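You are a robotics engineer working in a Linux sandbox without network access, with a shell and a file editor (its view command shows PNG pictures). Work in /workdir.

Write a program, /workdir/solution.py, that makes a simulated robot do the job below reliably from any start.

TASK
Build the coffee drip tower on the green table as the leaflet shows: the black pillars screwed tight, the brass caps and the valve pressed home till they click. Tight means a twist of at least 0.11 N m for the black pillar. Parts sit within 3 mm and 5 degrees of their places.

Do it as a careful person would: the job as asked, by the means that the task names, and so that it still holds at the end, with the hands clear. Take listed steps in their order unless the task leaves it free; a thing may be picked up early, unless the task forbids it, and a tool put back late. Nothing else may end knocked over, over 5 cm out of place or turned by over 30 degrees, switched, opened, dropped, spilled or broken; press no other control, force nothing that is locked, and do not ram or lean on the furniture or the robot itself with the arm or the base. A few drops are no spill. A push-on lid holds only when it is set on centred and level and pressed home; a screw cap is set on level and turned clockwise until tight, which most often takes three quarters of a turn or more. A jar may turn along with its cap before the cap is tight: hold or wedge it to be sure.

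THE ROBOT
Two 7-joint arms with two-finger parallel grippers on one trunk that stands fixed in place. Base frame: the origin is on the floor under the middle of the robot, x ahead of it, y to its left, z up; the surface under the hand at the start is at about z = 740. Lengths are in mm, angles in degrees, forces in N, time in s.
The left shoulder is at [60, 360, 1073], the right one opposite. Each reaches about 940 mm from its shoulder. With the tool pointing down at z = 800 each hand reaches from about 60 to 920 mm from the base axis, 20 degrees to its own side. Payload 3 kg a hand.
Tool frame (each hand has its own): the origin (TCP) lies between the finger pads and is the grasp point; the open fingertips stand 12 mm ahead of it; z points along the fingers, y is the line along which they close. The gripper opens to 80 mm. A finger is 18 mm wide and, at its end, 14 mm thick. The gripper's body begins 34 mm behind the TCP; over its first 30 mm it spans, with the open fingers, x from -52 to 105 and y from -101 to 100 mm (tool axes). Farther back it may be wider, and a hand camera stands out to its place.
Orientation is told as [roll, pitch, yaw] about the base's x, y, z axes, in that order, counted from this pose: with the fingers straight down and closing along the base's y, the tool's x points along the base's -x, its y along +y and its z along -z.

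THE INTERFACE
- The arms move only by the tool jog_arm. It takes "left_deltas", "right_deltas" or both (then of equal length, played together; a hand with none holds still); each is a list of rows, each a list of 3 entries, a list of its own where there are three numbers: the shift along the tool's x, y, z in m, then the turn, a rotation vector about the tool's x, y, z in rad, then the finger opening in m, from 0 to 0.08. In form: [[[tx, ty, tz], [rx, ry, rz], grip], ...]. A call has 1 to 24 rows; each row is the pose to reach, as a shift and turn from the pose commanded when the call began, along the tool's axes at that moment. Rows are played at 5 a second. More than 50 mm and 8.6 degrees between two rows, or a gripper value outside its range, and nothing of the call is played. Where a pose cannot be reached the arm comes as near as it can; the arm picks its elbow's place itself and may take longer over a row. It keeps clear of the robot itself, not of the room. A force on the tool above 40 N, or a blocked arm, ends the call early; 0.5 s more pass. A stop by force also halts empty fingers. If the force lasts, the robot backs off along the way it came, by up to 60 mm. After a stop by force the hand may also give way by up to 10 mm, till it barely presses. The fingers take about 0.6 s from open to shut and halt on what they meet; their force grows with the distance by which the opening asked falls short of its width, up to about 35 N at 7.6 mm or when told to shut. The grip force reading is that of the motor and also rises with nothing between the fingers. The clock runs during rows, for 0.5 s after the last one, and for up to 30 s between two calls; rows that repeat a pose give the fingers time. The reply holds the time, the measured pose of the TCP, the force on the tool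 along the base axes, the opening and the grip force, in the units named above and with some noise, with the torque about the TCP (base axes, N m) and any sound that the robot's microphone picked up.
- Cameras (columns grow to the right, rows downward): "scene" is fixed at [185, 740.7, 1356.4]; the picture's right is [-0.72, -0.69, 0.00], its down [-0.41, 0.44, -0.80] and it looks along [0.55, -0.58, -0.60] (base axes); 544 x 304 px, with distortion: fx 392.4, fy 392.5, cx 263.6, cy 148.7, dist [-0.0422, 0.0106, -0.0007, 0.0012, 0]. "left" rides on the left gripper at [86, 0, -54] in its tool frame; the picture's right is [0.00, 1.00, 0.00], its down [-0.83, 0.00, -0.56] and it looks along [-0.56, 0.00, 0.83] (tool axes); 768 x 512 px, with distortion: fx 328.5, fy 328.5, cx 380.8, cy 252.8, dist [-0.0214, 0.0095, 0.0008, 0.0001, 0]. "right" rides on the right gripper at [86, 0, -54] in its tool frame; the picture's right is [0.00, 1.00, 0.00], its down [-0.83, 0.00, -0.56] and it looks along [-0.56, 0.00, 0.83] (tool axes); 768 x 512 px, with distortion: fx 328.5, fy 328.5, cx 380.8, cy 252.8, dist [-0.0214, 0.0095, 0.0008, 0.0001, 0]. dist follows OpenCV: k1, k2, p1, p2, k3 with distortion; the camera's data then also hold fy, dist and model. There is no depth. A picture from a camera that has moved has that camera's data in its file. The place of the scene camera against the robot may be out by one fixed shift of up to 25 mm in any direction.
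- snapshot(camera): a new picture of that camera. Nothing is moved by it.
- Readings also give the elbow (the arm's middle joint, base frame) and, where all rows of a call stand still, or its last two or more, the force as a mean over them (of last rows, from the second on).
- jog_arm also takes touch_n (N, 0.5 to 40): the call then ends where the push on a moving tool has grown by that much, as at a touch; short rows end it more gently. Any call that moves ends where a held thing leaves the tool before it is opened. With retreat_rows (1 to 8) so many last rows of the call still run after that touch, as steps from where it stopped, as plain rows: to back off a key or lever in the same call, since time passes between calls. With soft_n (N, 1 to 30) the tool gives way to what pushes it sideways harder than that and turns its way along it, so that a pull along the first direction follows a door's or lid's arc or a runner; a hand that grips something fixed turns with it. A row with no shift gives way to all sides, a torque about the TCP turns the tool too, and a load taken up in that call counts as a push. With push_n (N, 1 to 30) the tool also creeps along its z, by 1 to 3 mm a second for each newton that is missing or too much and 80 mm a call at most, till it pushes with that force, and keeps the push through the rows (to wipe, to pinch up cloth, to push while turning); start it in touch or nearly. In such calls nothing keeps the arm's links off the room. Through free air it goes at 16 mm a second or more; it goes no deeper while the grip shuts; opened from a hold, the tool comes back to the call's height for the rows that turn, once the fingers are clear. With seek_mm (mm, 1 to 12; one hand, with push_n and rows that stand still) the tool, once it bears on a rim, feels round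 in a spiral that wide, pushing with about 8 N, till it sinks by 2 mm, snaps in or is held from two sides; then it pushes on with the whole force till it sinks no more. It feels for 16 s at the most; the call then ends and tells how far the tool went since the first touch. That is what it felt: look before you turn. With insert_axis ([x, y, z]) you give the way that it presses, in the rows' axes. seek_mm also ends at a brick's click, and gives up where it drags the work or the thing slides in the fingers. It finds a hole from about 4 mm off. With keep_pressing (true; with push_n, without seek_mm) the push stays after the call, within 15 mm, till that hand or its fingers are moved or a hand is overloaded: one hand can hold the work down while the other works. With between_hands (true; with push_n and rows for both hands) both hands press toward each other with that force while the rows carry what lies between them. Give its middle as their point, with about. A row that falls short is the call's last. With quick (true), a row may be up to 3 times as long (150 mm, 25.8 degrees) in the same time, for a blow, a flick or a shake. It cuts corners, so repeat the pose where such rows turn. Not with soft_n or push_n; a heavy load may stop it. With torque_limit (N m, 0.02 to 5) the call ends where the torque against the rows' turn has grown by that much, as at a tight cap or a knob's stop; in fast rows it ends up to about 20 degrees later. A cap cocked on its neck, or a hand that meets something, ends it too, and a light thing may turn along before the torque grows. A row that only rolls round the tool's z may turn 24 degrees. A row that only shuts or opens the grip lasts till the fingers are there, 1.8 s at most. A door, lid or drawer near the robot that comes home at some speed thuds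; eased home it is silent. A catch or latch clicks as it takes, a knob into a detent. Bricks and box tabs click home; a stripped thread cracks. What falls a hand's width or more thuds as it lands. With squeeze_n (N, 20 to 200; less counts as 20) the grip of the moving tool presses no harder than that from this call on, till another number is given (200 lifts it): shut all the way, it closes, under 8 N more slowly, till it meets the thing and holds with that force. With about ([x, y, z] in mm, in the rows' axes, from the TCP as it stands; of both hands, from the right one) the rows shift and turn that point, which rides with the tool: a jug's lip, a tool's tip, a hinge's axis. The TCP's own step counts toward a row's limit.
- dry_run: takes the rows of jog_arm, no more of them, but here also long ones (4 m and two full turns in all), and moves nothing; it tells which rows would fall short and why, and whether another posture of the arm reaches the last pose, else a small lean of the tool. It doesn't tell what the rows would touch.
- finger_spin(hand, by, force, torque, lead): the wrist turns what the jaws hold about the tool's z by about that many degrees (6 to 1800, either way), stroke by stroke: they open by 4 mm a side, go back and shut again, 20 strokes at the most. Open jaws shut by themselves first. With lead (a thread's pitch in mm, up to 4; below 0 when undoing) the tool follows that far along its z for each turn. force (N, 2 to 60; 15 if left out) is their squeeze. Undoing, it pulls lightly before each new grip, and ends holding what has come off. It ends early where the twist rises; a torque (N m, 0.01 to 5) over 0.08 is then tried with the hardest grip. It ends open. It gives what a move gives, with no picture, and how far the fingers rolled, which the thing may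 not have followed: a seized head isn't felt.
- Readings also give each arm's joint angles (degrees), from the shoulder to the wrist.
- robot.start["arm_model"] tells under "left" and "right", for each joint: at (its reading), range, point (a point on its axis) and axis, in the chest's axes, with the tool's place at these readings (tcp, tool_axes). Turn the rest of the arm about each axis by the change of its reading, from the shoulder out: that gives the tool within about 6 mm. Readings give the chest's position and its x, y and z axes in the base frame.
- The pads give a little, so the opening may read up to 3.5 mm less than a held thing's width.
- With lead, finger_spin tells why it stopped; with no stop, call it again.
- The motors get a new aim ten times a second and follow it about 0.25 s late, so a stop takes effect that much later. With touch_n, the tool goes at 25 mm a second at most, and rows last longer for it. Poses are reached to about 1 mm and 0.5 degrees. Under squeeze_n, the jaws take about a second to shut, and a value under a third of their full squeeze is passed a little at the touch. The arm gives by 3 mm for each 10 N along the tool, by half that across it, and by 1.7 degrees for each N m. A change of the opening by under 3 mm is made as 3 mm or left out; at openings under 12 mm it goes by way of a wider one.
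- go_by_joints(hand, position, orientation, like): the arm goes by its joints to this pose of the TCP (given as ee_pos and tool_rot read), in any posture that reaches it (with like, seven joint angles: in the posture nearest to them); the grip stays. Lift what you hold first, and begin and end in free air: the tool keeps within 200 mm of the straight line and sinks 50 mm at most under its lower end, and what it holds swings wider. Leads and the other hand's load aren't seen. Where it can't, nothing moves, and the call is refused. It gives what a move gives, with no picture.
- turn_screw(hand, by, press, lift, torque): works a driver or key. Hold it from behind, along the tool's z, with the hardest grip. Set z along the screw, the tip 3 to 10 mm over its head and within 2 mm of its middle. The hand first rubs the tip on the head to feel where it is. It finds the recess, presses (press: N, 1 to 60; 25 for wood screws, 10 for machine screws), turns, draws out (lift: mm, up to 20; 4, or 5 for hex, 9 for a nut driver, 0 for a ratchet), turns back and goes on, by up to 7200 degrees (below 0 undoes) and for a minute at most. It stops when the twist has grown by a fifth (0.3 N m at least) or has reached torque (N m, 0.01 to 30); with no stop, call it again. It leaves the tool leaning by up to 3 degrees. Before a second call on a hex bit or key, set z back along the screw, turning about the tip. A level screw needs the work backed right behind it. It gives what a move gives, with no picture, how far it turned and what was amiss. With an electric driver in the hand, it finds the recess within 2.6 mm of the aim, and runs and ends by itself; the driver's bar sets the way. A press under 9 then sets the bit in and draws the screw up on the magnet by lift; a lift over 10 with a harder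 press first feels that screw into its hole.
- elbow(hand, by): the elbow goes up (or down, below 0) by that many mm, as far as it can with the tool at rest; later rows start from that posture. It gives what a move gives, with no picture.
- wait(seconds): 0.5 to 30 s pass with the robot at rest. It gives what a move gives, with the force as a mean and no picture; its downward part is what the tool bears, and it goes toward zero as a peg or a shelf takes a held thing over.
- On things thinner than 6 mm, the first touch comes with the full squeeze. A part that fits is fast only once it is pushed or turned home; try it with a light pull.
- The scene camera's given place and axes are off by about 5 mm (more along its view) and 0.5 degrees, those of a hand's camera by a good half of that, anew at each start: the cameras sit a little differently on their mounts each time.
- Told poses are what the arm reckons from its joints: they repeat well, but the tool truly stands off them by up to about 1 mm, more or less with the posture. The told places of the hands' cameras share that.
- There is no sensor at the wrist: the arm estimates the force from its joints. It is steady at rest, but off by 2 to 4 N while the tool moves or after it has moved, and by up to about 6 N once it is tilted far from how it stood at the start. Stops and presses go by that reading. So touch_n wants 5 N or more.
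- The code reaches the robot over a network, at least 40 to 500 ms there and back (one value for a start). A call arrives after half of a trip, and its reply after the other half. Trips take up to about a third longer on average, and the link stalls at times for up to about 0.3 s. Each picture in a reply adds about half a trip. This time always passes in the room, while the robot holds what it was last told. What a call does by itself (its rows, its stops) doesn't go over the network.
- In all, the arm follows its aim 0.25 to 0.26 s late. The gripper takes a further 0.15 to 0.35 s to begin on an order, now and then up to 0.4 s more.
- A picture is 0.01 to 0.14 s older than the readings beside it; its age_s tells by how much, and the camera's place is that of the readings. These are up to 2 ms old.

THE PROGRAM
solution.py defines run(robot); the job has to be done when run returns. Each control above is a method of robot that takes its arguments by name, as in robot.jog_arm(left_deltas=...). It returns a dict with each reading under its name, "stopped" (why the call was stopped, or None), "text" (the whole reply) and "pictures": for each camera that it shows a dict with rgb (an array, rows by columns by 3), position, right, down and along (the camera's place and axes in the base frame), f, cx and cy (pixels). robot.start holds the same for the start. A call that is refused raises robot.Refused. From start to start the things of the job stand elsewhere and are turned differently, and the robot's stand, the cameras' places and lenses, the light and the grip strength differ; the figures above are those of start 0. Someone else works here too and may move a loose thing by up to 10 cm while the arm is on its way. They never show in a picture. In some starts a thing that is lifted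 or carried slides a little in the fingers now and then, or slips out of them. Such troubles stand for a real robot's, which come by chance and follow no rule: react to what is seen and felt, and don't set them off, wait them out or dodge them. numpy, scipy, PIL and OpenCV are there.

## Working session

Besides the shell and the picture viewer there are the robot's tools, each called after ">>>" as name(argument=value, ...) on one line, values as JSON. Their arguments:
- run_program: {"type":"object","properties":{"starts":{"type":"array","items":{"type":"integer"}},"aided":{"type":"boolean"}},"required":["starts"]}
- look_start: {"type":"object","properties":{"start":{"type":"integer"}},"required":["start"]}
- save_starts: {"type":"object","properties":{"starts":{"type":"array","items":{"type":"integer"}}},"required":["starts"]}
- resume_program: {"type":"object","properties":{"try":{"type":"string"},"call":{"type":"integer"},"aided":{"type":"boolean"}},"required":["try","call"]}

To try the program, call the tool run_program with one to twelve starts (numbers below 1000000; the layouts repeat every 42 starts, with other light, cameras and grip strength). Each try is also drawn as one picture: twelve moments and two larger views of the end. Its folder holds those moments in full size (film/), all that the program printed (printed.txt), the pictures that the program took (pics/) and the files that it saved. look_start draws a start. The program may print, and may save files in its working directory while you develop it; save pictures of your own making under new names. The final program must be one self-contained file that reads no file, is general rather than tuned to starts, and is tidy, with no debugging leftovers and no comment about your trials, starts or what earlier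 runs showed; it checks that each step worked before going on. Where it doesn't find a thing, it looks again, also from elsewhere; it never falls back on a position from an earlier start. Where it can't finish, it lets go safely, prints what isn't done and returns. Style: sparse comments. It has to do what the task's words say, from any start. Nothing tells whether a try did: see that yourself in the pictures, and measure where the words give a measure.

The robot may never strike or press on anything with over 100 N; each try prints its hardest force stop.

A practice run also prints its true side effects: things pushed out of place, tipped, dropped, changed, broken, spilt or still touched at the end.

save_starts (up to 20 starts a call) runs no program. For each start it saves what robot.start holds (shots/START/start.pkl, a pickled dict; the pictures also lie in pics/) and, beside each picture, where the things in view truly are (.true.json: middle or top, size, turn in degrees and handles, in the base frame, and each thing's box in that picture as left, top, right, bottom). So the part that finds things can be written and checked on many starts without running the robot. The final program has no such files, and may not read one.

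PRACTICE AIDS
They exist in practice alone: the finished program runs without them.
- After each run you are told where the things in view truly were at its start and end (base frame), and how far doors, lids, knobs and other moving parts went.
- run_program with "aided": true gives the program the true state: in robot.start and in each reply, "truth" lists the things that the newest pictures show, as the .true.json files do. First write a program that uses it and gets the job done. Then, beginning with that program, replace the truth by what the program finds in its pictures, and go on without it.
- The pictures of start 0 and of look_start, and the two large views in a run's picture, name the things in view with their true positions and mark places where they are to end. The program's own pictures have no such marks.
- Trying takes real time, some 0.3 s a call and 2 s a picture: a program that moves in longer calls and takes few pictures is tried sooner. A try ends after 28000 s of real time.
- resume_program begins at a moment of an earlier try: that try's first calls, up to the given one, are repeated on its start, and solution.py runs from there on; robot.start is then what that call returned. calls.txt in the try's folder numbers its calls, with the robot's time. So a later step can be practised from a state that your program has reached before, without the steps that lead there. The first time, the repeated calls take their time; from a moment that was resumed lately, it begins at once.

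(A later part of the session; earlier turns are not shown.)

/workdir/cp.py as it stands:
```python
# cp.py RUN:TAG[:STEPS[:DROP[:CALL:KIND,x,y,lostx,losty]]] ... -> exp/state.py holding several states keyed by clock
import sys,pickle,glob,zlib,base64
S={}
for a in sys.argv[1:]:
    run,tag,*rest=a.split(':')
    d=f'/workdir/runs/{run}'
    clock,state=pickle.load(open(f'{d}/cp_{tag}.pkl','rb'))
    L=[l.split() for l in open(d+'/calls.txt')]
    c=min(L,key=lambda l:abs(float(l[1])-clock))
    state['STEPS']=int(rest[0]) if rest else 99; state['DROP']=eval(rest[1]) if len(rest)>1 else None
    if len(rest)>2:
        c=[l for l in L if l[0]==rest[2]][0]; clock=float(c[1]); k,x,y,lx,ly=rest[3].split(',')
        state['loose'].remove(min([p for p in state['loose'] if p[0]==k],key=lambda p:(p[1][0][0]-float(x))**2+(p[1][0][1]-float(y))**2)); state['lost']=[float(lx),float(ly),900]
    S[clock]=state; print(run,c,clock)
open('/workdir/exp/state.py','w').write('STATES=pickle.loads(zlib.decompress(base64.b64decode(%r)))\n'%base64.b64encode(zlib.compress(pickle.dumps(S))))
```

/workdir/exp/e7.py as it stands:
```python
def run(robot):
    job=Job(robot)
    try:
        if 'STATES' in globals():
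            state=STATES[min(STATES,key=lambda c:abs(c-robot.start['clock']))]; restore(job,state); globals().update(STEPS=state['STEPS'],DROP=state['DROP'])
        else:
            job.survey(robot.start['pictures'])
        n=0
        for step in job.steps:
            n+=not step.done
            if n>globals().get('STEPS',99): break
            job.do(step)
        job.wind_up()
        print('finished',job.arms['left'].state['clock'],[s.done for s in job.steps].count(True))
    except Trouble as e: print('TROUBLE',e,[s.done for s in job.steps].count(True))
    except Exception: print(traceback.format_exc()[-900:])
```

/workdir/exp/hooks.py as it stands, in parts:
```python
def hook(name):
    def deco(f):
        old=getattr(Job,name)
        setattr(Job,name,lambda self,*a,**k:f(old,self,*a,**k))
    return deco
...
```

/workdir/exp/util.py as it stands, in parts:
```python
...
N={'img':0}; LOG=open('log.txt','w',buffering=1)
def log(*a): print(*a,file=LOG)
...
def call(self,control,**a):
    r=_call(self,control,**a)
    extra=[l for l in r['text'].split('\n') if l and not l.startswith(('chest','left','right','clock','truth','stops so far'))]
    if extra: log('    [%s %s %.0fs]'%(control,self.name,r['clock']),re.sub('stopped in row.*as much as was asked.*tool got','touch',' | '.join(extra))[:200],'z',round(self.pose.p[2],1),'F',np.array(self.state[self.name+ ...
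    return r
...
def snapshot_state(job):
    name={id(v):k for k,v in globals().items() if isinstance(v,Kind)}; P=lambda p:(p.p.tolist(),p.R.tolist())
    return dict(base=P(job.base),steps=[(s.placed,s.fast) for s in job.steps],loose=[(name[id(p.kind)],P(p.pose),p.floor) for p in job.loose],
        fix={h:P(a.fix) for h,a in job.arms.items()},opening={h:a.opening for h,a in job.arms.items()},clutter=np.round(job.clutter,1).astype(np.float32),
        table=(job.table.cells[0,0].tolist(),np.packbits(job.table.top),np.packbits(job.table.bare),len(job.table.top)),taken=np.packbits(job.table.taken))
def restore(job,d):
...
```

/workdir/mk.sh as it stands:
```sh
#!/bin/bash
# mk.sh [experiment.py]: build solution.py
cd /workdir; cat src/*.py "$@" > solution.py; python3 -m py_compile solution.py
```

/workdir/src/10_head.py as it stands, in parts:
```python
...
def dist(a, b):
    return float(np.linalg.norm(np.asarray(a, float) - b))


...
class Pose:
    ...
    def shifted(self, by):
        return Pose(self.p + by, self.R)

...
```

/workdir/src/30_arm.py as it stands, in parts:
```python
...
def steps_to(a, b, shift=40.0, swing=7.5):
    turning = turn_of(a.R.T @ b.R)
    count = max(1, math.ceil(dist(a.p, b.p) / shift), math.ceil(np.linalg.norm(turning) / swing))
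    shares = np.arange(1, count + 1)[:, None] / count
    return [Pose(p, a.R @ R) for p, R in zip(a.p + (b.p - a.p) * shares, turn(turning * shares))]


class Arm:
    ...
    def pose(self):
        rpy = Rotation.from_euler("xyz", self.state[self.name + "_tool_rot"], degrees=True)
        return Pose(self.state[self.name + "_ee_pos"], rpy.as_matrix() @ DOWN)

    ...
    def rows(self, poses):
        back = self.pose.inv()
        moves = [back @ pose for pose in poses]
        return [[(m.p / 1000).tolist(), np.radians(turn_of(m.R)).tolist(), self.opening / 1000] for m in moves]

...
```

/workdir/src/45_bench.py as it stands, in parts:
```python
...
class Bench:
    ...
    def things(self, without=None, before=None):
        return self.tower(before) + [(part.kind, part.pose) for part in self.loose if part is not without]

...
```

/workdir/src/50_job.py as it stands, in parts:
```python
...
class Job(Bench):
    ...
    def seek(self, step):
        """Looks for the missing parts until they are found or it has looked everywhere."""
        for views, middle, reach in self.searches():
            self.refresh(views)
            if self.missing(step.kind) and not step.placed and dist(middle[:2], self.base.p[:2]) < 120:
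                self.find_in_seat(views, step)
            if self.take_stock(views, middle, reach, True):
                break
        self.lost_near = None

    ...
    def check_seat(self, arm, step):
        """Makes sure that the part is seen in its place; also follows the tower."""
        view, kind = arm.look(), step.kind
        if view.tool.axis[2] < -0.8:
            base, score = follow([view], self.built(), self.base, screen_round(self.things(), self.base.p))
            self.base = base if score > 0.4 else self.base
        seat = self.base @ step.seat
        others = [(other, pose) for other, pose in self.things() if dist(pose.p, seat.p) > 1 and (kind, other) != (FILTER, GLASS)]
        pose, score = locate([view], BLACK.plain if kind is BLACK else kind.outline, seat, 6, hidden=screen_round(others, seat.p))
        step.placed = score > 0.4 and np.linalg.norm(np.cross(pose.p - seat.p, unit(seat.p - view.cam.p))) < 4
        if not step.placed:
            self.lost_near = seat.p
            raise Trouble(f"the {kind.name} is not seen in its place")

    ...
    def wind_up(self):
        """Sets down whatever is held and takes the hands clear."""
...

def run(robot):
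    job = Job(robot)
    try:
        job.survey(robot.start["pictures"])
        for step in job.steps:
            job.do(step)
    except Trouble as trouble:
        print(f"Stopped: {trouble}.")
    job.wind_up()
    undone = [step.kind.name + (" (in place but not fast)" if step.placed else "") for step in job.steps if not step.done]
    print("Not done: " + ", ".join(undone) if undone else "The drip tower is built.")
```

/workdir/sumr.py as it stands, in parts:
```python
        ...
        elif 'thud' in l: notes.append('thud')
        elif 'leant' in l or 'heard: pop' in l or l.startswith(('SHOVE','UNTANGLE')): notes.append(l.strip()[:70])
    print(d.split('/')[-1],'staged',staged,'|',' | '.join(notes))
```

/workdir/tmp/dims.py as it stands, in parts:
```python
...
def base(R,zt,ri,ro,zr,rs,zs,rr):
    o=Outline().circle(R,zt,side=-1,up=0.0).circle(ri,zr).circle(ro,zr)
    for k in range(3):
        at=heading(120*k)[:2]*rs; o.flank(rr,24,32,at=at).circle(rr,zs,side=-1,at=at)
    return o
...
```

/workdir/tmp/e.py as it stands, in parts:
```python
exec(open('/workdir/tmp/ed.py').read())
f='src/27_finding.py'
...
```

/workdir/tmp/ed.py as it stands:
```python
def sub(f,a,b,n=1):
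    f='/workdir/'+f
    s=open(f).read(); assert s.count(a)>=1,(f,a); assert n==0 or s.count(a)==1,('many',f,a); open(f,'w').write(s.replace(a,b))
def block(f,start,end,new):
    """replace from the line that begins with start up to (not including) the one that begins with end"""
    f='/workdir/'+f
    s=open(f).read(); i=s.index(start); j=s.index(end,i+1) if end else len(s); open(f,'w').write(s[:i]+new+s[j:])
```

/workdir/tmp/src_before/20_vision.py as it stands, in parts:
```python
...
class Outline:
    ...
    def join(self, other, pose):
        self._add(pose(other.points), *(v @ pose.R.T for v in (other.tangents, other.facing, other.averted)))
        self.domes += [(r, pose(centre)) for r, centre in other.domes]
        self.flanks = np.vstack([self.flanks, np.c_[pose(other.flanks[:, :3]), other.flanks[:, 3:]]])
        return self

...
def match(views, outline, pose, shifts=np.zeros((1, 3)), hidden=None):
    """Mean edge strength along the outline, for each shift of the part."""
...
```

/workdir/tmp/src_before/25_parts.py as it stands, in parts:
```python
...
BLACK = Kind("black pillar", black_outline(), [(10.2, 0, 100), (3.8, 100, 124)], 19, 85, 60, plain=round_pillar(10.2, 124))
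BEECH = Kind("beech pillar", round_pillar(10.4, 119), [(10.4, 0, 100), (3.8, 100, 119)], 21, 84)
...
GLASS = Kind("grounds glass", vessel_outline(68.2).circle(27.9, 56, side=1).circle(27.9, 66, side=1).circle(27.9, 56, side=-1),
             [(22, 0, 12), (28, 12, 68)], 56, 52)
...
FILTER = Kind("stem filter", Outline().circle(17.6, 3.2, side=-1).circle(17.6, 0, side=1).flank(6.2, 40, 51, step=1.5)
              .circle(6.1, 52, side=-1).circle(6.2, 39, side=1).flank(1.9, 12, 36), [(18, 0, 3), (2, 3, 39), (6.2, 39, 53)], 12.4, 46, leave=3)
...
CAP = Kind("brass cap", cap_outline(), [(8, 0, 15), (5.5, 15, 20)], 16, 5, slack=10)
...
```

View /workdir/tmp/m.png

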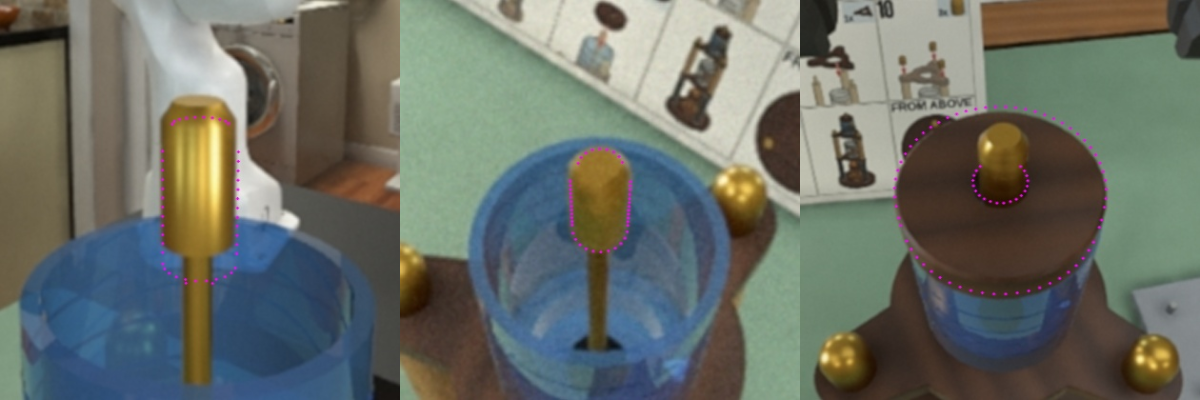

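```bash
cd /workdir && cat > tmp/p1.py <<'E'
exec(open('tmp/ed.py').read())
f='src/50_job.py'
sub(f,'''        seat = self.base @ step.seat
        others = [(other, pose) for other, pose in self.things() if dist(pose.p, seat.p) > 1 and (kind, other) != (FILTER, GLASS)]
        pose, score''','''        seat = self.base @ step.seat
        others = [(other, pose) for other, pose in self.things() if dist(pose.p, seat.p) > 1 and (kind, other) != (FILTER, GLASS)]
        seat = seat if step.fast else seat.shifted(Z * 2.5)
        pose, score''')
sub(f,'''        """Looks for the missing parts until they are found or it has looked everywhere."""
''','''        """Looks for the missing parts until they are found or it has looked everywhere."""
''')
E
python3 tmp/p1.py
cat > exp/monkey.py <<'E'
MONKEY=0.2
@hook('approach')
def _(old,self,arm,*a):
    rng=N.setdefault('rng',np.random.default_rng(int(abs(self.base.p[0]*1000)+arm.state['clock']*10)))
    N['armed']=bool(arm.part) and rng.random()<MONKEY*(0.6 if arm.part and arm.part.kind in (BLACK,BEECH,CAP) else 1.5)
    try: old(self,arm,*a)
    finally: N['armed']=False; N['fuse']=None
_move=Arm.move
def move(self,*st,**o):
    if N.get('armed') and self.part and not o:
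        N['armed']=False; n=sum(len(steps_to(a,b))+3 for a,b in zip((self.pose,*st),st)); N['fuse']=int(N['rng'].random()*max(n-3,1))
    return _move(self,*st,**o)
Arm.move=move
_jog=Arm.jog
def jog(self,poses,**o):
    f=N.get('fuse')
    if f is None or not self.part or o: return _jog(self,poses,**o)
    if f>=len(poses): N['fuse']-=len(poses); return _jog(self,poses)
    N['fuse']=None; f=min(f,21); rows=self.rows((poses+[poses[-1]]*3)[:f+3])
    for r in rows[f:]: r[2]=min(0.08,(self.gap+12)/1000)
    self.call('jog_arm',**{self.name+'_deltas':rows})
    self.opening=0; r=_jog(self,[self.pose]*3); r['stopped']='monkey'; log('MONKEY',self.part.kind.name,self.pose.p,'clock',r['clock']); return r
Arm.jog=jog
@hook('seek')
def _(old,self,step):
    if self.lost_near is not None:
        N['s']=N.get('s',0)+1; d=snapshot_state(self); d['lost']=self.lost_near.tolist(); pickle.dump((self.arms['left'].state['clock'],d),open('cp_s%d.pkl'%N['s'],'wb')); log('-- state s%d'%N['s'])
    old(self,step)
E
cat > tmp/p1.py <<'E'
exec(open('tmp/ed.py').read())
sub('exp/util.py',"taken=np.packbits(job.table.taken))","taken=np.packbits(job.table.taken),places=[(name[id(k)],p) for k,p in job.first_places])")
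sub('exp/e7.py',"    except Trouble as e: print('TROUBLE'","    except Trouble as e: job.wind_up(); print('TROUBLE'")
sub('exp/e7.py',"def run(robot):\n","_print=print\ndef print(*a):\n    if not str(a[0]).startswith('Setback'): _print(*a)\ndef run(robot):\n")
sub('sumr.py',"l.startswith(('SHOVE','UNTANGLE')): notes.append(l.strip()[:70])","l.startswith(('SHOVE','UNTANGLE','MONKEY')): notes.append(l.strip()[:70])")
E
python3 tmp/p1.py
cat > mk_sum.py <<'E'
import sys,re,glob
# compact story of the troubles in each run
for d in sorted(glob.glob(f'/workdir/runs/{sys.argv[1]}_start*')):
    out=[]
    for l in open(d+'/log.txt'):
        l=l.strip()
        if l.startswith('MONKEY'): out.append('\n   M')
        elif l.startswith('-- state'): out.append(l[9:])
        elif l.startswith('!!'): out.append(re.sub(r'the |drip |brass |walnut |grounds |stem |tank (?=cover)','',l[11:]).replace('is not where it was','gone').replace('slipped out','slip').replace('no way to take and place','noplan').replace('fingers did not get to','blocked').replace(' pillar',''))
        elif l.startswith(('SHOVE','UNTANGLE','WAYOUT')): out.append(l.split()[0])
        elif 'leant' in l: out.append('LEANT')
        elif 'heard: pop' in l: out.append('POP')
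        elif m:=re.match(r"stock \d+ \w+ \[\('(.*?)', \[(.*?)\], (\d+), ([\d.]+)",l):
            if out: out.append('[%s t%s %s]'%(m[2].replace('.0','').replace(' ',''),m[3],m[4]))
    s=' '.join(out); print(d.split('/')[-1],open(d+'/printed.txt').read().strip()[-60:],s[:int(sys.argv[2]) if len(sys.argv)>2 else 900])
E
./mk.sh exp/util.py exp/hooks.py exp/monkey.py exp/e7.py
```

```text
(no output)
```

>>> run_program(starts=[43,44,45,46,48,49,50,52], aided=true)

```text
start 43: the program ran to its end; ended at 45 s after 30 calls; force stops 0; side effects: none; picture: runs/048_start43/film.png
truly, at the start (base frame, mm): beech pillar middle [773.0, -77.0, 811.0], turned -91.0 degrees; beech pillar middle [772.0, -132.0, 811.0], turned -91.0 degrees; beech pillar middle [770.0, -187.0, 811.0], turned -91.0 degrees; walnut ring middle [480.0, 176.0, 745.0], turned 91.0 degrees; walnut ring middle [711.0, 264.0, 745.0], turned -133.0 degrees; amber carafe middle [495.0, 373.0, 774.0], turned 86.0 degrees; grounds glass middle [734.0, 417.0, 774.0], turned -82.0 degrees; blue drip tank middle [865.0, 381.0, 779.0], turned -3.0 degrees; stem filter middle [895.0, -149.0, 766.0], turned 73.0 degrees; drip spreader middle [847.0, -52.0, 748.0], turned -79.0 degrees; tank cover middle [846.0, 111.0, 748.0], turned 32.0 degrees; black pillar middle [703.0, -75.0, 814.0], turned -91.0 degrees; brass cap middle [654.0, -111.0, 760.0], turned -160.0 degrees; black pillar middle [702.0, -130.0, 814.0], turned -91.0 degrees; brass cap middle [558.0, -91.0, 748.0], turned 167.0 degrees; black pillar middle [700.0, -185.0, 814.0], turned -91.0 degrees
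truly, at the end (base frame, mm): beech pillar middle [773.0, -77.0, 811.0], turned -91.0 degrees; beech pillar middle [772.0, -132.0, 811.0], turned -91.0 degrees; beech pillar middle [770.0, -187.0, 811.0], turned -91.0 degrees; walnut ring middle [480.0, 176.0, 745.0], turned 91.0 degrees; walnut ring middle [711.0, 264.0, 745.0], turned -133.0 degrees; amber carafe middle [495.0, 373.0, 774.0], turned 86.0 degrees; grounds glass middle [734.0, 417.0, 774.0], turned -82.0 degrees; blue drip tank middle [865.0, 381.0, 779.0], turned -3.0 degrees; stem filter middle [895.0, -149.0, 766.0], turned 73.0 degrees; drip spreader middle [847.0, -52.0, 748.0], turned -79.0 degrees; tank cover middle [846.0, 111.0, 748.0], turned 32.0 degrees; black pillar middle [703.0, -75.0, 814.0], turned -91.0 degrees; brass cap middle [654.0, -111.0, 760.0], turned -160.0 degrees; black pillar middle [702.0, -130.0, 814.0], turned -91.0 degrees; brass cap middle [558.0, -91.0, 748.0], turned 167.0 degrees; black pillar middle [700.0, -185.0, 814.0], turned -91.0 degrees
                                       ~^^^^^^^^^^^^^^^^^
  File "solution.py", line 2127, in _
    try: old(self,arm,goal)
         ~~~^^^^^^^^^^^^^^^
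  File "solution.py", line 1620, in travel
    return arm.raise_elbow()
           ~~~~~~~~~~~~~~~^^
  File "solution.py", line 2166, in raise_elbow
    P=Posture(self.name,self.pose); d=lambda:dist(P.elbow,self.state[self.name+'_elbow']); a=d(); p=self.pose.p; _raise(self); log('  elbow %s crook %.0f off %.0f -> %.0f'%(self.name,P.crook,a,d()),self.pose.p-p)
                                                                                                                               ~~~^^^^^^^^^^^^^^^^^^^^^^^^^^^^^^^^^^^^^^^^^^^^^^^^^^^^^^^^^^^^^^^^^^^^^^^^^^^^^^^^^^
  File "solution.py", line 2023, in log
    def log(*a): print(*a,file=LOG)
                 ~~~~~^^^^^^^^^^^^^
TypeError: print() got an unexpected keyword argument 'file'

start 44: the program ran to its end; ended at 47 s after 30 calls; force stops 0; side effects: none; picture: runs/048_start44/film.png
truly, at the start (base frame, mm): beech pillar middle [722.0, -51.0, 811.0], turned -82.0 degrees; beech pillar middle [729.0, -106.0, 811.0], turned -82.0 degrees; beech pillar middle [736.0, -160.0, 811.0], turned -82.0 degrees; walnut ring middle [572.0, 284.0, 745.0], turned -173.0 degrees; walnut ring middle [437.0, 119.0, 745.0], turned 168.0 degrees; amber carafe middle [593.0, 423.0, 774.0], turned 94.0 degrees; grounds glass middle [423.0, 409.0, 774.0], turned -56.0 degrees; blue drip tank middle [408.0, 263.0, 779.0], turned -7.0 degrees; stem filter middle [689.0, 270.0, 766.0], turned 42.0 degrees; drip spreader middle [773.0, 155.0, 748.0], turned -141.0 degrees; tank cover middle [827.0, 17.0, 748.0], turned 173.0 degrees; black pillar middle [652.0, -61.0, 814.0], turned -82.0 degrees; brass cap middle [545.0, -154.0, 748.0], turned 126.0 degrees; black pillar middle [660.0, -115.0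, 814.0], turned -82.0 degrees; brass cap middle [490.0, -141.0, 748.0], turned -126.0 degrees; black pillar middle [667.0, -170.0, 814.0], turned -82.0 degrees
truly, at the end (base frame, mm): beech pillar middle [722.0, -51.0, 811.0], turned -82.0 degrees; beech pillar middle [729.0, -106.0, 811.0], turned -82.0 degrees; beech pillar middle [736.0, -160.0, 811.0], turned -82.0 degrees; walnut ring middle [572.0, 284.0, 745.0], turned -173.0 degrees; walnut ring middle [437.0, 119.0, 745.0], turned 168.0 degrees; amber carafe middle [593.0, 423.0, 774.0], turned 94.0 degrees; grounds glass middle [423.0, 409.0, 774.0], turned -56.0 degrees; blue drip tank middle [408.0, 263.0, 779.0], turned -7.0 degrees; stem filter middle [689.0, 270.0, 766.0], turned 42.0 degrees; drip spreader middle [773.0, 155.0, 748.0], turned -141.0 degrees; tank cover middle [827.0, 17.0, 748.0], turned 173.0 degrees; black pillar middle [652.0, -61.0, 814.0], turned -82.0 degrees; brass cap middle [545.0, -154.0, 748.0], turned 126.0 degrees; black pillar middle [660.0, -115.0, 814.0], turned -82.0 degrees; brass cap middle [490.0, -141.0, 748.0], turned -126.0 degrees; black pillar middle [667.0, -170.0, 814.0], turned -82.0 degrees
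                                       ~^^^^^^^^^^^^^^^^^
  File "solution.py", line 2127, in _
    try: old(self,arm,goal)
         ~~~^^^^^^^^^^^^^^^
  File "solution.py", line 1620, in travel
    return arm.raise_elbow()
           ~~~~~~~~~~~~~~~^^
  File "solution.py", line 2166, in raise_elbow
    P=Posture(self.name,self.pose); d=lambda:dist(P.elbow,self.state[self.name+'_elbow']); a=d(); p=self.pose.p; _raise(self); log('  elbow %s crook %.0f off %.0f -> %.0f'%(self.name,P.crook,a,d()),self.pose.p-p)
                                                                                                                               ~~~^^^^^^^^^^^^^^^^^^^^^^^^^^^^^^^^^^^^^^^^^^^^^^^^^^^^^^^^^^^^^^^^^^^^^^^^^^^^^^^^^^
  File "solution.py", line 2023, in log
    def log(*a): print(*a,file=LOG)
                 ~~~~~^^^^^^^^^^^^^
TypeError: print() got an unexpected keyword argument 'file'

start 45: the program ran to its end; ended at 44 s after 30 calls; force stops 0; side effects: none; picture: runs/048_start45/film.png
truly, at the start (base frame, mm): beech pillar middle [679.0, -214.0, 811.0], turned -92.0 degrees; beech pillar middle [677.0, -269.0, 811.0], turned -92.0 degrees; beech pillar middle [675.0, -324.0, 811.0], turned -92.0 degrees; walnut ring middle [382.0, 170.0, 745.0], turned 100.0 degrees; walnut ring middle [709.0, 170.0, 745.0], turned -87.0 degrees; amber carafe middle [540.0, 285.0, 774.0], turned -81.0 degrees; grounds glass middle [630.0, 319.0, 774.0], turned 0.0 degrees; blue drip tank middle [708.0, 296.0, 779.0], turned -86.0 degrees; stem filter middle [359.0, -204.0, 766.0], turned 170.0 degrees; drip spreader middle [812.0, -102.0, 748.0], turned -25.0 degrees; tank cover middle [584.0, 124.0, 748.0], turned 44.0 degrees; black pillar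 middle [609.0, -211.0, 814.0], turned -92.0 degrees; brass cap middle [614.0, -426.0, 748.0], turned 69.0 degrees; black pillar middle [607.0, -266.0, 814.0], turned -92.0 degrees; brass cap middle [794.0, -185.0, 748.0], turned -175.0 degrees; black pillar middle [605.0, -321.0, 814.0], turned -92.0 degrees
truly, at the end (base frame, mm): beech pillar middle [679.0, -214.0, 811.0], turned -92.0 degrees; beech pillar middle [677.0, -269.0, 811.0], turned -92.0 degrees; beech pillar middle [675.0, -324.0, 811.0], turned -92.0 degrees; walnut ring middle [382.0, 170.0, 745.0], turned 100.0 degrees; walnut ring middle [709.0, 170.0, 745.0], turned -87.0 degrees; amber carafe middle [540.0, 285.0, 774.0], turned -81.0 degrees; grounds glass middle [630.0, 319.0, 774.0], turned 0.0 degrees; blue drip tank middle [708.0, 296.0, 779.0], turned -86.0 degrees; stem filter middle [359.0, -204.0, 766.0], turned 170.0 degrees; drip spreader middle [812.0, -102.0, 748.0], turned -25.0 degrees; tank cover middle [584.0, 124.0, 748.0], turned 44.0 degrees; black pillar middle [609.0, -211.0, 814.0], turned -92.0 degrees; brass cap middle [614.0, -426.0, 748.0], turned 69.0 degrees; black pillar middle [607.0, -266.0, 814.0], turned -92.0 degrees; brass cap middle [794.0, -185.0, 748.0], turned -175.0 degrees; black pillar middle [605.0, -321.0, 814.0], turned -92.0 degrees
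                        ~^^^^^^^^^^^^^^^^^
  File "solution.py", line 2099, in _
    n=len(self.loose); r=old(self,views,middle,reach,dropped); log('  stock',len(views),r,[(p.kind.name,np.round(p.middle).tolist(),round(angle_between(p.pose.axis,Z)),round(_likeness(views,p,screen_round(self.things(p),p.middle,p.kind)),2))+((truth_of(p.kind,p.middle),) if dropped else ()) for p in self.loose[n:]]); return r
                                                               ~~~^^^^^^^^^^^^^^^^^^^^^^^^^^^^^^^^^^^^^^^^^^^^^^^^^^^^^^^^^^^^^^^^^^^^^^^^^^^^^^^^^^^^^^^^^^^^^^^^^^^^^^^^^^^^^^^^^^^^^^^^^^^^^^^^^^^^^^^^^^^^^^^^^^^^^^^^^^^^^^^^^^^^^^^^^^^^^^^^^^^^^^^^^^^^^^^^^^^^^^^^^^^^^^^^^^^^^^^^^^^^^^^^^^^^^^^^^^^^^^^^^^^^^^^^^^^
  File "solution.py", line 2023, in log
    def log(*a): print(*a,file=LOG)
                 ~~~~~^^^^^^^^^^^^^
TypeError: print() got an unexpected keyword argument 'file'

start 46: the program ran to its end; ended at 46 s after 30 calls; force stops 0; side effects: none; picture: runs/048_start46/film.png
truly, at the start (base frame, mm): beech pillar middle [621.0, -132.0, 811.0], turned -95.0 degrees; beech pillar middle [616.0, -187.0, 811.0], turned -95.0 degrees; beech pillar middle [611.0, -241.0, 811.0], turned -95.0 degrees; walnut ring middle [613.0, 200.0, 745.0], turned -85.0 degrees; walnut ring middle [755.0, 193.0, 745.0], turned -97.0 degrees; amber carafe middle [506.0, 387.0, 774.0], turned 102.0 degrees; grounds glass middle [648.0, 363.0, 774.0], turned -151.0 degrees; blue drip tank middle [767.0, 322.0, 779.0], turned 94.0 degrees; stem filter middle [850.0, -81.0, 766.0], turned 3.0 degrees; drip spreader middle [784.0, -305.0, 748.0], turned -72.0 degrees; tank cover middle [492.0, 195.0, 748.0], turned 73.0 degrees; black pillar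 middle [551.0, -126.0, 814.0], turned -95.0 degrees; brass cap middle [630.0, -383.0, 748.0], turned -5.0 degrees; black pillar middle [546.0, -181.0, 814.0], turned -95.0 degrees; brass cap middle [748.0, -191.0, 748.0], turned -156.0 degrees; black pillar middle [542.0, -236.0, 814.0], turned -95.0 degrees
truly, at the end (base frame, mm): beech pillar middle [621.0, -132.0, 811.0], turned -95.0 degrees; beech pillar middle [616.0, -187.0, 811.0], turned -95.0 degrees; beech pillar middle [611.0, -241.0, 811.0], turned -95.0 degrees; walnut ring middle [613.0, 200.0, 745.0], turned -85.0 degrees; walnut ring middle [755.0, 193.0, 745.0], turned -97.0 degrees; amber carafe middle [506.0, 387.0, 774.0], turned 102.0 degrees; grounds glass middle [648.0, 363.0, 774.0], turned -151.0 degrees; blue drip tank middle [767.0, 322.0, 779.0], turned 94.0 degrees; stem filter middle [850.0, -81.0, 766.0], turned 3.0 degrees; drip spreader middle [784.0, -305.0, 748.0], turned -72.0 degrees; tank cover middle [492.0, 195.0, 748.0], turned 73.0 degrees; black pillar middle [551.0, -126.0, 814.0], turned -95.0 degrees; brass cap middle [630.0, -383.0, 748.0], turned -5.0 degrees; black pillar middle [546.0, -181.0, 814.0], turned -95.0 degrees; brass cap middle [748.0, -191.0, 748.0], turned -156.0 degrees; black pillar middle [542.0, -236.0, 814.0], turned -95.0 degrees
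                        ~^^^^^^^^^^^^^^^^^
  File "solution.py", line 2099, in _
    n=len(self.loose); r=old(self,views,middle,reach,dropped); log('  stock',len(views),r,[(p.kind.name,np.round(p.middle).tolist(),round(angle_between(p.pose.axis,Z)),round(_likeness(views,p,screen_round(self.things(p),p.middle,p.kind)),2))+((truth_of(p.kind,p.middle),) if dropped else ()) for p in self.loose[n:]]); return r
                                                               ~~~^^^^^^^^^^^^^^^^^^^^^^^^^^^^^^^^^^^^^^^^^^^^^^^^^^^^^^^^^^^^^^^^^^^^^^^^^^^^^^^^^^^^^^^^^^^^^^^^^^^^^^^^^^^^^^^^^^^^^^^^^^^^^^^^^^^^^^^^^^^^^^^^^^^^^^^^^^^^^^^^^^^^^^^^^^^^^^^^^^^^^^^^^^^^^^^^^^^^^^^^^^^^^^^^^^^^^^^^^^^^^^^^^^^^^^^^^^^^^^^^^^^^^^^^^^^
  File "solution.py", line 2023, in log
    def log(*a): print(*a,file=LOG)
                 ~~~~~^^^^^^^^^^^^^
TypeError: print() got an unexpected keyword argument 'file'

start 48: the program ran to its end; ended at 53 s after 30 calls; force stops 0; side effects: none; picture: runs/048_start48/film.png
truly, at the start (base frame, mm): beech pillar middle [646.0, 24.0, 811.0], turned -92.0 degrees; beech pillar middle [644.0, -31.0, 811.0], turned -92.0 degrees; beech pillar middle [641.0, -86.0, 811.0], turned -92.0 degrees; walnut ring middle [385.0, 229.0, 745.0], turned 170.0 degrees; walnut ring middle [724.0, 337.0, 745.0], turned -112.0 degrees; amber carafe middle [438.0, 478.0, 774.0], turned -109.0 degrees; grounds glass middle [751.0, 474.0, 774.0], turned -169.0 degrees; blue drip tank middle [542.0, 289.0, 779.0], turned 86.0 degrees; stem filter middle [866.0, 42.0, 766.0], turned 152.0 degrees; drip spreader middle [801.0, 166.0, 748.0], turned -91.0 degrees; tank cover middle [731.0, -35.0, 748.0], turned 172.0 degrees; black pillar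 middle [576.0, 27.0, 814.0], turned -92.0 degrees; brass cap middle [428.0, 51.0, 748.0], turned 91.0 degrees; black pillar middle [574.0, -28.0, 814.0], turned -92.0 degrees; brass cap middle [574.0, -185.0, 748.0], turned 37.0 degrees; black pillar middle [572.0, -83.0, 814.0], turned -92.0 degrees
truly, at the end (base frame, mm): beech pillar middle [646.0, 24.0, 811.0], turned -92.0 degrees; beech pillar middle [644.0, -31.0, 811.0], turned -92.0 degrees; beech pillar middle [641.0, -86.0, 811.0], turned -92.0 degrees; walnut ring middle [385.0, 229.0, 745.0], turned 170.0 degrees; walnut ring middle [724.0, 337.0, 745.0], turned -112.0 degrees; amber carafe middle [438.0, 478.0, 774.0], turned -109.0 degrees; grounds glass middle [751.0, 474.0, 774.0], turned -169.0 degrees; blue drip tank middle [542.0, 289.0, 779.0], turned 86.0 degrees; stem filter middle [866.0, 42.0, 766.0], turned 152.0 degrees; drip spreader middle [801.0, 166.0, 748.0], turned -91.0 degrees; tank cover middle [731.0, -35.0, 748.0], turned 172.0 degrees; black pillar middle [576.0, 27.0, 814.0], turned -92.0 degrees; brass cap middle [428.0, 51.0, 748.0], turned 91.0 degrees; black pillar middle [574.0, -28.0, 814.0], turned -92.0 degrees; brass cap middle [574.0, -185.0, 748.0], turned 37.0 degrees; black pillar middle [572.0, -83.0, 814.0], turned -92.0 degrees
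                                       ~^^^^^^^^^^^^^^^^^
  File "solution.py", line 2127, in _
    try: old(self,arm,goal)
         ~~~^^^^^^^^^^^^^^^
  File "solution.py", line 1620, in travel
    return arm.raise_elbow()
           ~~~~~~~~~~~~~~~^^
  File "solution.py", line 2166, in raise_elbow
    P=Posture(self.name,self.pose); d=lambda:dist(P.elbow,self.state[self.name+'_elbow']); a=d(); p=self.pose.p; _raise(self); log('  elbow %s crook %.0f off %.0f -> %.0f'%(self.name,P.crook,a,d()),self.pose.p-p)
                                                                                                                               ~~~^^^^^^^^^^^^^^^^^^^^^^^^^^^^^^^^^^^^^^^^^^^^^^^^^^^^^^^^^^^^^^^^^^^^^^^^^^^^^^^^^^
  File "solution.py", line 2023, in log
    def log(*a): print(*a,file=LOG)
                 ~~~~~^^^^^^^^^^^^^
TypeError: print() got an unexpected keyword argument 'file'

start 49: the program ran to its end; ended at 45 s after 30 calls; force stops 0; side effects: none; picture: runs/048_start49/film.png
truly, at the start (base frame, mm): beech pillar middle [679.0, -116.0, 811.0], turned -83.0 degrees; beech pillar middle [687.0, -170.0, 811.0], turned -83.0 degrees; beech pillar middle [694.0, -225.0, 811.0], turned -83.0 degrees; walnut ring middle [545.0, 224.0, 745.0], turned -60.0 degrees; walnut ring middle [705.0, 193.0, 745.0], turned -97.0 degrees; amber carafe middle [583.0, 367.0, 774.0], turned 117.0 degrees; grounds glass middle [352.0, 7.0, 774.0], turned 122.0 degrees; blue drip tank middle [690.0, 319.0, 779.0], turned 43.0 degrees; stem filter middle [864.0, -160.0, 766.0], turned -25.0 degrees; drip spreader middle [843.0, -30.0, 748.0], turned -90.0 degrees; tank cover middle [742.0, -19.0, 748.0], turned 152.0 degrees; black pillar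 middle [610.0, -125.0, 814.0], turned -83.0 degrees; brass cap middle [469.0, -275.0, 748.0], turned -139.0 degrees; black pillar middle [617.0, -179.0, 814.0], turned -83.0 degrees; brass cap middle [782.0, -145.0, 748.0], turned 160.0 degrees; black pillar middle [624.0, -234.0, 814.0], turned -83.0 degrees
truly, at the end (base frame, mm): beech pillar middle [679.0, -116.0, 811.0], turned -83.0 degrees; beech pillar middle [687.0, -170.0, 811.0], turned -83.0 degrees; beech pillar middle [694.0, -225.0, 811.0], turned -83.0 degrees; walnut ring middle [545.0, 224.0, 745.0], turned -60.0 degrees; walnut ring middle [705.0, 193.0, 745.0], turned -97.0 degrees; amber carafe middle [583.0, 367.0, 774.0], turned 117.0 degrees; grounds glass middle [352.0, 7.0, 774.0], turned 122.0 degrees; blue drip tank middle [690.0, 319.0, 779.0], turned 43.0 degrees; stem filter middle [864.0, -160.0, 766.0], turned -25.0 degrees; drip spreader middle [843.0, -30.0, 748.0], turned -90.0 degrees; tank cover middle [742.0, -19.0, 748.0], turned 152.0 degrees; black pillar middle [610.0, -125.0, 814.0], turned -83.0 degrees; brass cap middle [469.0, -275.0, 748.0], turned -139.0 degrees; black pillar middle [617.0, -179.0, 814.0], turned -83.0 degrees; brass cap middle [782.0, -145.0, 748.0], turned 160.0 degrees; black pillar middle [624.0, -234.0, 814.0], turned -83.0 degrees
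                        ~^^^^^^^^^^^^^^^^^
  File "solution.py", line 2099, in _
    n=len(self.loose); r=old(self,views,middle,reach,dropped); log('  stock',len(views),r,[(p.kind.name,np.round(p.middle).tolist(),round(angle_between(p.pose.axis,Z)),round(_likeness(views,p,screen_round(self.things(p),p.middle,p.kind)),2))+((truth_of(p.kind,p.middle),) if dropped else ()) for p in self.loose[n:]]); return r
                                                               ~~~^^^^^^^^^^^^^^^^^^^^^^^^^^^^^^^^^^^^^^^^^^^^^^^^^^^^^^^^^^^^^^^^^^^^^^^^^^^^^^^^^^^^^^^^^^^^^^^^^^^^^^^^^^^^^^^^^^^^^^^^^^^^^^^^^^^^^^^^^^^^^^^^^^^^^^^^^^^^^^^^^^^^^^^^^^^^^^^^^^^^^^^^^^^^^^^^^^^^^^^^^^^^^^^^^^^^^^^^^^^^^^^^^^^^^^^^^^^^^^^^^^^^^^^^^^^
  File "solution.py", line 2023, in log
    def log(*a): print(*a,file=LOG)
                 ~~~~~^^^^^^^^^^^^^
TypeError: print() got an unexpected keyword argument 'file'

start 50: the program ran to its end; ended at 47 s after 30 calls; force stops 0; side effects: none; picture: runs/048_start50/film.png
truly, at the start (base frame, mm): beech pillar middle [710.0, -17.0, 811.0], turned -88.0 degrees; beech pillar middle [711.0, -72.0, 811.0], turned -88.0 degrees; beech pillar middle [713.0, -127.0, 811.0], turned -88.0 degrees; walnut ring middle [584.0, 286.0, 745.0], turned -66.0 degrees; walnut ring middle [774.0, 300.0, 745.0], turned -88.0 degrees; amber carafe middle [389.0, 401.0, 774.0], turned 152.0 degrees; grounds glass middle [573.0, 439.0, 774.0], turned 16.0 degrees; blue drip tank middle [759.0, 436.0, 779.0], turned -33.0 degrees; stem filter middle [512.0, -174.0, 766.0], turned -92.0 degrees; drip spreader middle [466.0, 151.0, 748.0], turned 108.0 degrees; tank cover middle [452.0, -36.0, 748.0], turned -47.0 degrees; black pillar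 middle [640.0, -19.0, 814.0], turned -88.0 degrees; brass cap middle [767.0, 127.0, 748.0], turned -141.0 degrees; black pillar middle [641.0, -74.0, 814.0], turned -88.0 degrees; brass cap middle [792.0, -152.0, 748.0], turned -127.0 degrees; black pillar middle [643.0, -129.0, 814.0], turned -88.0 degrees
truly, at the end (base frame, mm): beech pillar middle [710.0, -17.0, 811.0], turned -88.0 degrees; beech pillar middle [711.0, -72.0, 811.0], turned -88.0 degrees; beech pillar middle [713.0, -127.0, 811.0], turned -88.0 degrees; walnut ring middle [584.0, 286.0, 745.0], turned -66.0 degrees; walnut ring middle [774.0, 300.0, 745.0], turned -88.0 degrees; amber carafe middle [389.0, 401.0, 774.0], turned 152.0 degrees; grounds glass middle [573.0, 439.0, 774.0], turned 16.0 degrees; blue drip tank middle [759.0, 436.0, 779.0], turned -33.0 degrees; stem filter middle [512.0, -174.0, 766.0], turned -92.0 degrees; drip spreader middle [466.0, 151.0, 748.0], turned 108.0 degrees; tank cover middle [452.0, -36.0, 748.0], turned -47.0 degrees; black pillar middle [640.0, -19.0, 814.0], turned -88.0 degrees; brass cap middle [767.0, 127.0, 748.0], turned -141.0 degrees; black pillar middle [641.0, -74.0, 814.0], turned -88.0 degrees; brass cap middle [792.0, -152.0, 748.0], turned -127.0 degrees; black pillar middle [643.0, -129.0, 814.0], turned -88.0 degrees
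                                       ~^^^^^^^^^^^^^^^^^
  File "solution.py", line 2127, in _
    try: old(self,arm,goal)
         ~~~^^^^^^^^^^^^^^^
  File "solution.py", line 1620, in travel
    return arm.raise_elbow()
           ~~~~~~~~~~~~~~~^^
  File "solution.py", line 2166, in raise_elbow
    P=Posture(self.name,self.pose); d=lambda:dist(P.elbow,self.state[self.name+'_elbow']); a=d(); p=self.pose.p; _raise(self); log('  elbow %s crook %.0f off %.0f -> %.0f'%(self.name,P.crook,a,d()),self.pose.p-p)
                                                                                                                               ~~~^^^^^^^^^^^^^^^^^^^^^^^^^^^^^^^^^^^^^^^^^^^^^^^^^^^^^^^^^^^^^^^^^^^^^^^^^^^^^^^^^^
  File "solution.py", line 2023, in log
    def log(*a): print(*a,file=LOG)
                 ~~~~~^^^^^^^^^^^^^
TypeError: print() got an unexpected keyword argument 'file'

start 52: the program ran to its end; ended at 47 s after 30 calls; force stops 0; side effects: none; picture: runs/048_start52/film.png
truly, at the start (base frame, mm): beech pillar middle [794.0, -140.0, 811.0], turned -95.0 degrees; beech pillar middle [789.0, -195.0, 811.0], turned -95.0 degrees; beech pillar middle [784.0, -249.0, 811.0], turned -95.0 degrees; walnut ring middle [623.0, 256.0, 745.0], turned -84.0 degrees; walnut ring middle [793.0, 240.0, 745.0], turned -109.0 degrees; amber carafe middle [537.0, 381.0, 774.0], turned 169.0 degrees; grounds glass middle [716.0, 403.0, 774.0], turned 161.0 degrees; blue drip tank middle [825.0, 402.0, 779.0], turned -137.0 degrees; stem filter middle [927.0, -183.0, 766.0], turned -55.0 degrees; drip spreader middle [870.0, -24.0, 748.0], turned -51.0 degrees; tank cover middle [496.0, 81.0, 748.0], turned 130.0 degrees; black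 pillar middle [724.0, -134.0, 814.0], turned -95.0 degrees; brass cap middle [858.0, 52.0, 748.0], turned 76.0 degrees; black pillar middle [719.0, -189.0, 814.0], turned -95.0 degrees; brass cap middle [547.0, -216.0, 748.0], turned -74.0 degrees; black pillar middle [715.0, -243.0, 814.0], turned -95.0 degrees
truly, at the end (base frame, mm): beech pillar middle [794.0, -140.0, 811.0], turned -95.0 degrees; beech pillar middle [789.0, -195.0, 811.0], turned -95.0 degrees; beech pillar middle [784.0, -249.0, 811.0], turned -95.0 degrees; walnut ring middle [623.0, 256.0, 745.0], turned -84.0 degrees; walnut ring middle [793.0, 240.0, 745.0], turned -109.0 degrees; amber carafe middle [537.0, 381.0, 774.0], turned 169.0 degrees; grounds glass middle [716.0, 403.0, 774.0], turned 161.0 degrees; blue drip tank middle [825.0, 402.0, 779.0], turned -137.0 degrees; stem filter middle [927.0, -183.0, 766.0], turned -55.0 degrees; drip spreader middle [870.0, -24.0, 748.0], turned -51.0 degrees; tank cover middle [496.0, 81.0, 748.0], turned 130.0 degrees; black pillar middle [724.0, -134.0, 814.0], turned -95.0 degrees; brass cap middle [858.0, 52.0, 748.0], turned 76.0 degrees; black pillar middle [719.0, -189.0, 814.0], turned -95.0 degrees; brass cap middle [547.0, -216.0, 748.0], turned -74.0 degrees; black pillar middle [715.0, -243.0, 814.0], turned -95.0 degrees
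                                       ~^^^^^^^^^^^^^^^^^
  File "solution.py", line 2127, in _
    try: old(self,arm,goal)
         ~~~^^^^^^^^^^^^^^^
  File "solution.py", line 1620, in travel
    return arm.raise_elbow()
           ~~~~~~~~~~~~~~~^^
  File "solution.py", line 2166, in raise_elbow
    P=Posture(self.name,self.pose); d=lambda:dist(P.elbow,self.state[self.name+'_elbow']); a=d(); p=self.pose.p; _raise(self); log('  elbow %s crook %.0f off %.0f -> %.0f'%(self.name,P.crook,a,d()),self.pose.p-p)
                                                                                                                               ~~~^^^^^^^^^^^^^^^^^^^^^^^^^^^^^^^^^^^^^^^^^^^^^^^^^^^^^^^^^^^^^^^^^^^^^^^^^^^^^^^^^^
  File "solution.py", line 2023, in log
    def log(*a): print(*a,file=LOG)
                 ~~~~~^^^^^^^^^^^^^
TypeError: print() got an unexpected keyword argument 'file'
```

```bash
cd /workdir && cat > tmp/p1.py <<'E'
exec(open('tmp/ed.py').read())
sub('exp/e7.py',"def print(*a):\n    if not str(a[0]).startswith('Setback'): _print(*a)","def print(*a,**k):\n    if not str(a[0]).startswith('Setback'): _print(*a,**k)")
sub('exp/e7.py',"[-900:]","[-400:]")
E
python3 tmp/p1.py; ./mk.sh exp/util.py exp/hooks.py exp/monkey.py exp/e7.py
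mkdir -p tmp/w && cd tmp/w && python3 -c "
exec(open('/workdir/solution.py').read()); log('a',1); print('Setback: x'); print('ok')"; cat log.txt
```

```text
ok
a 1
```

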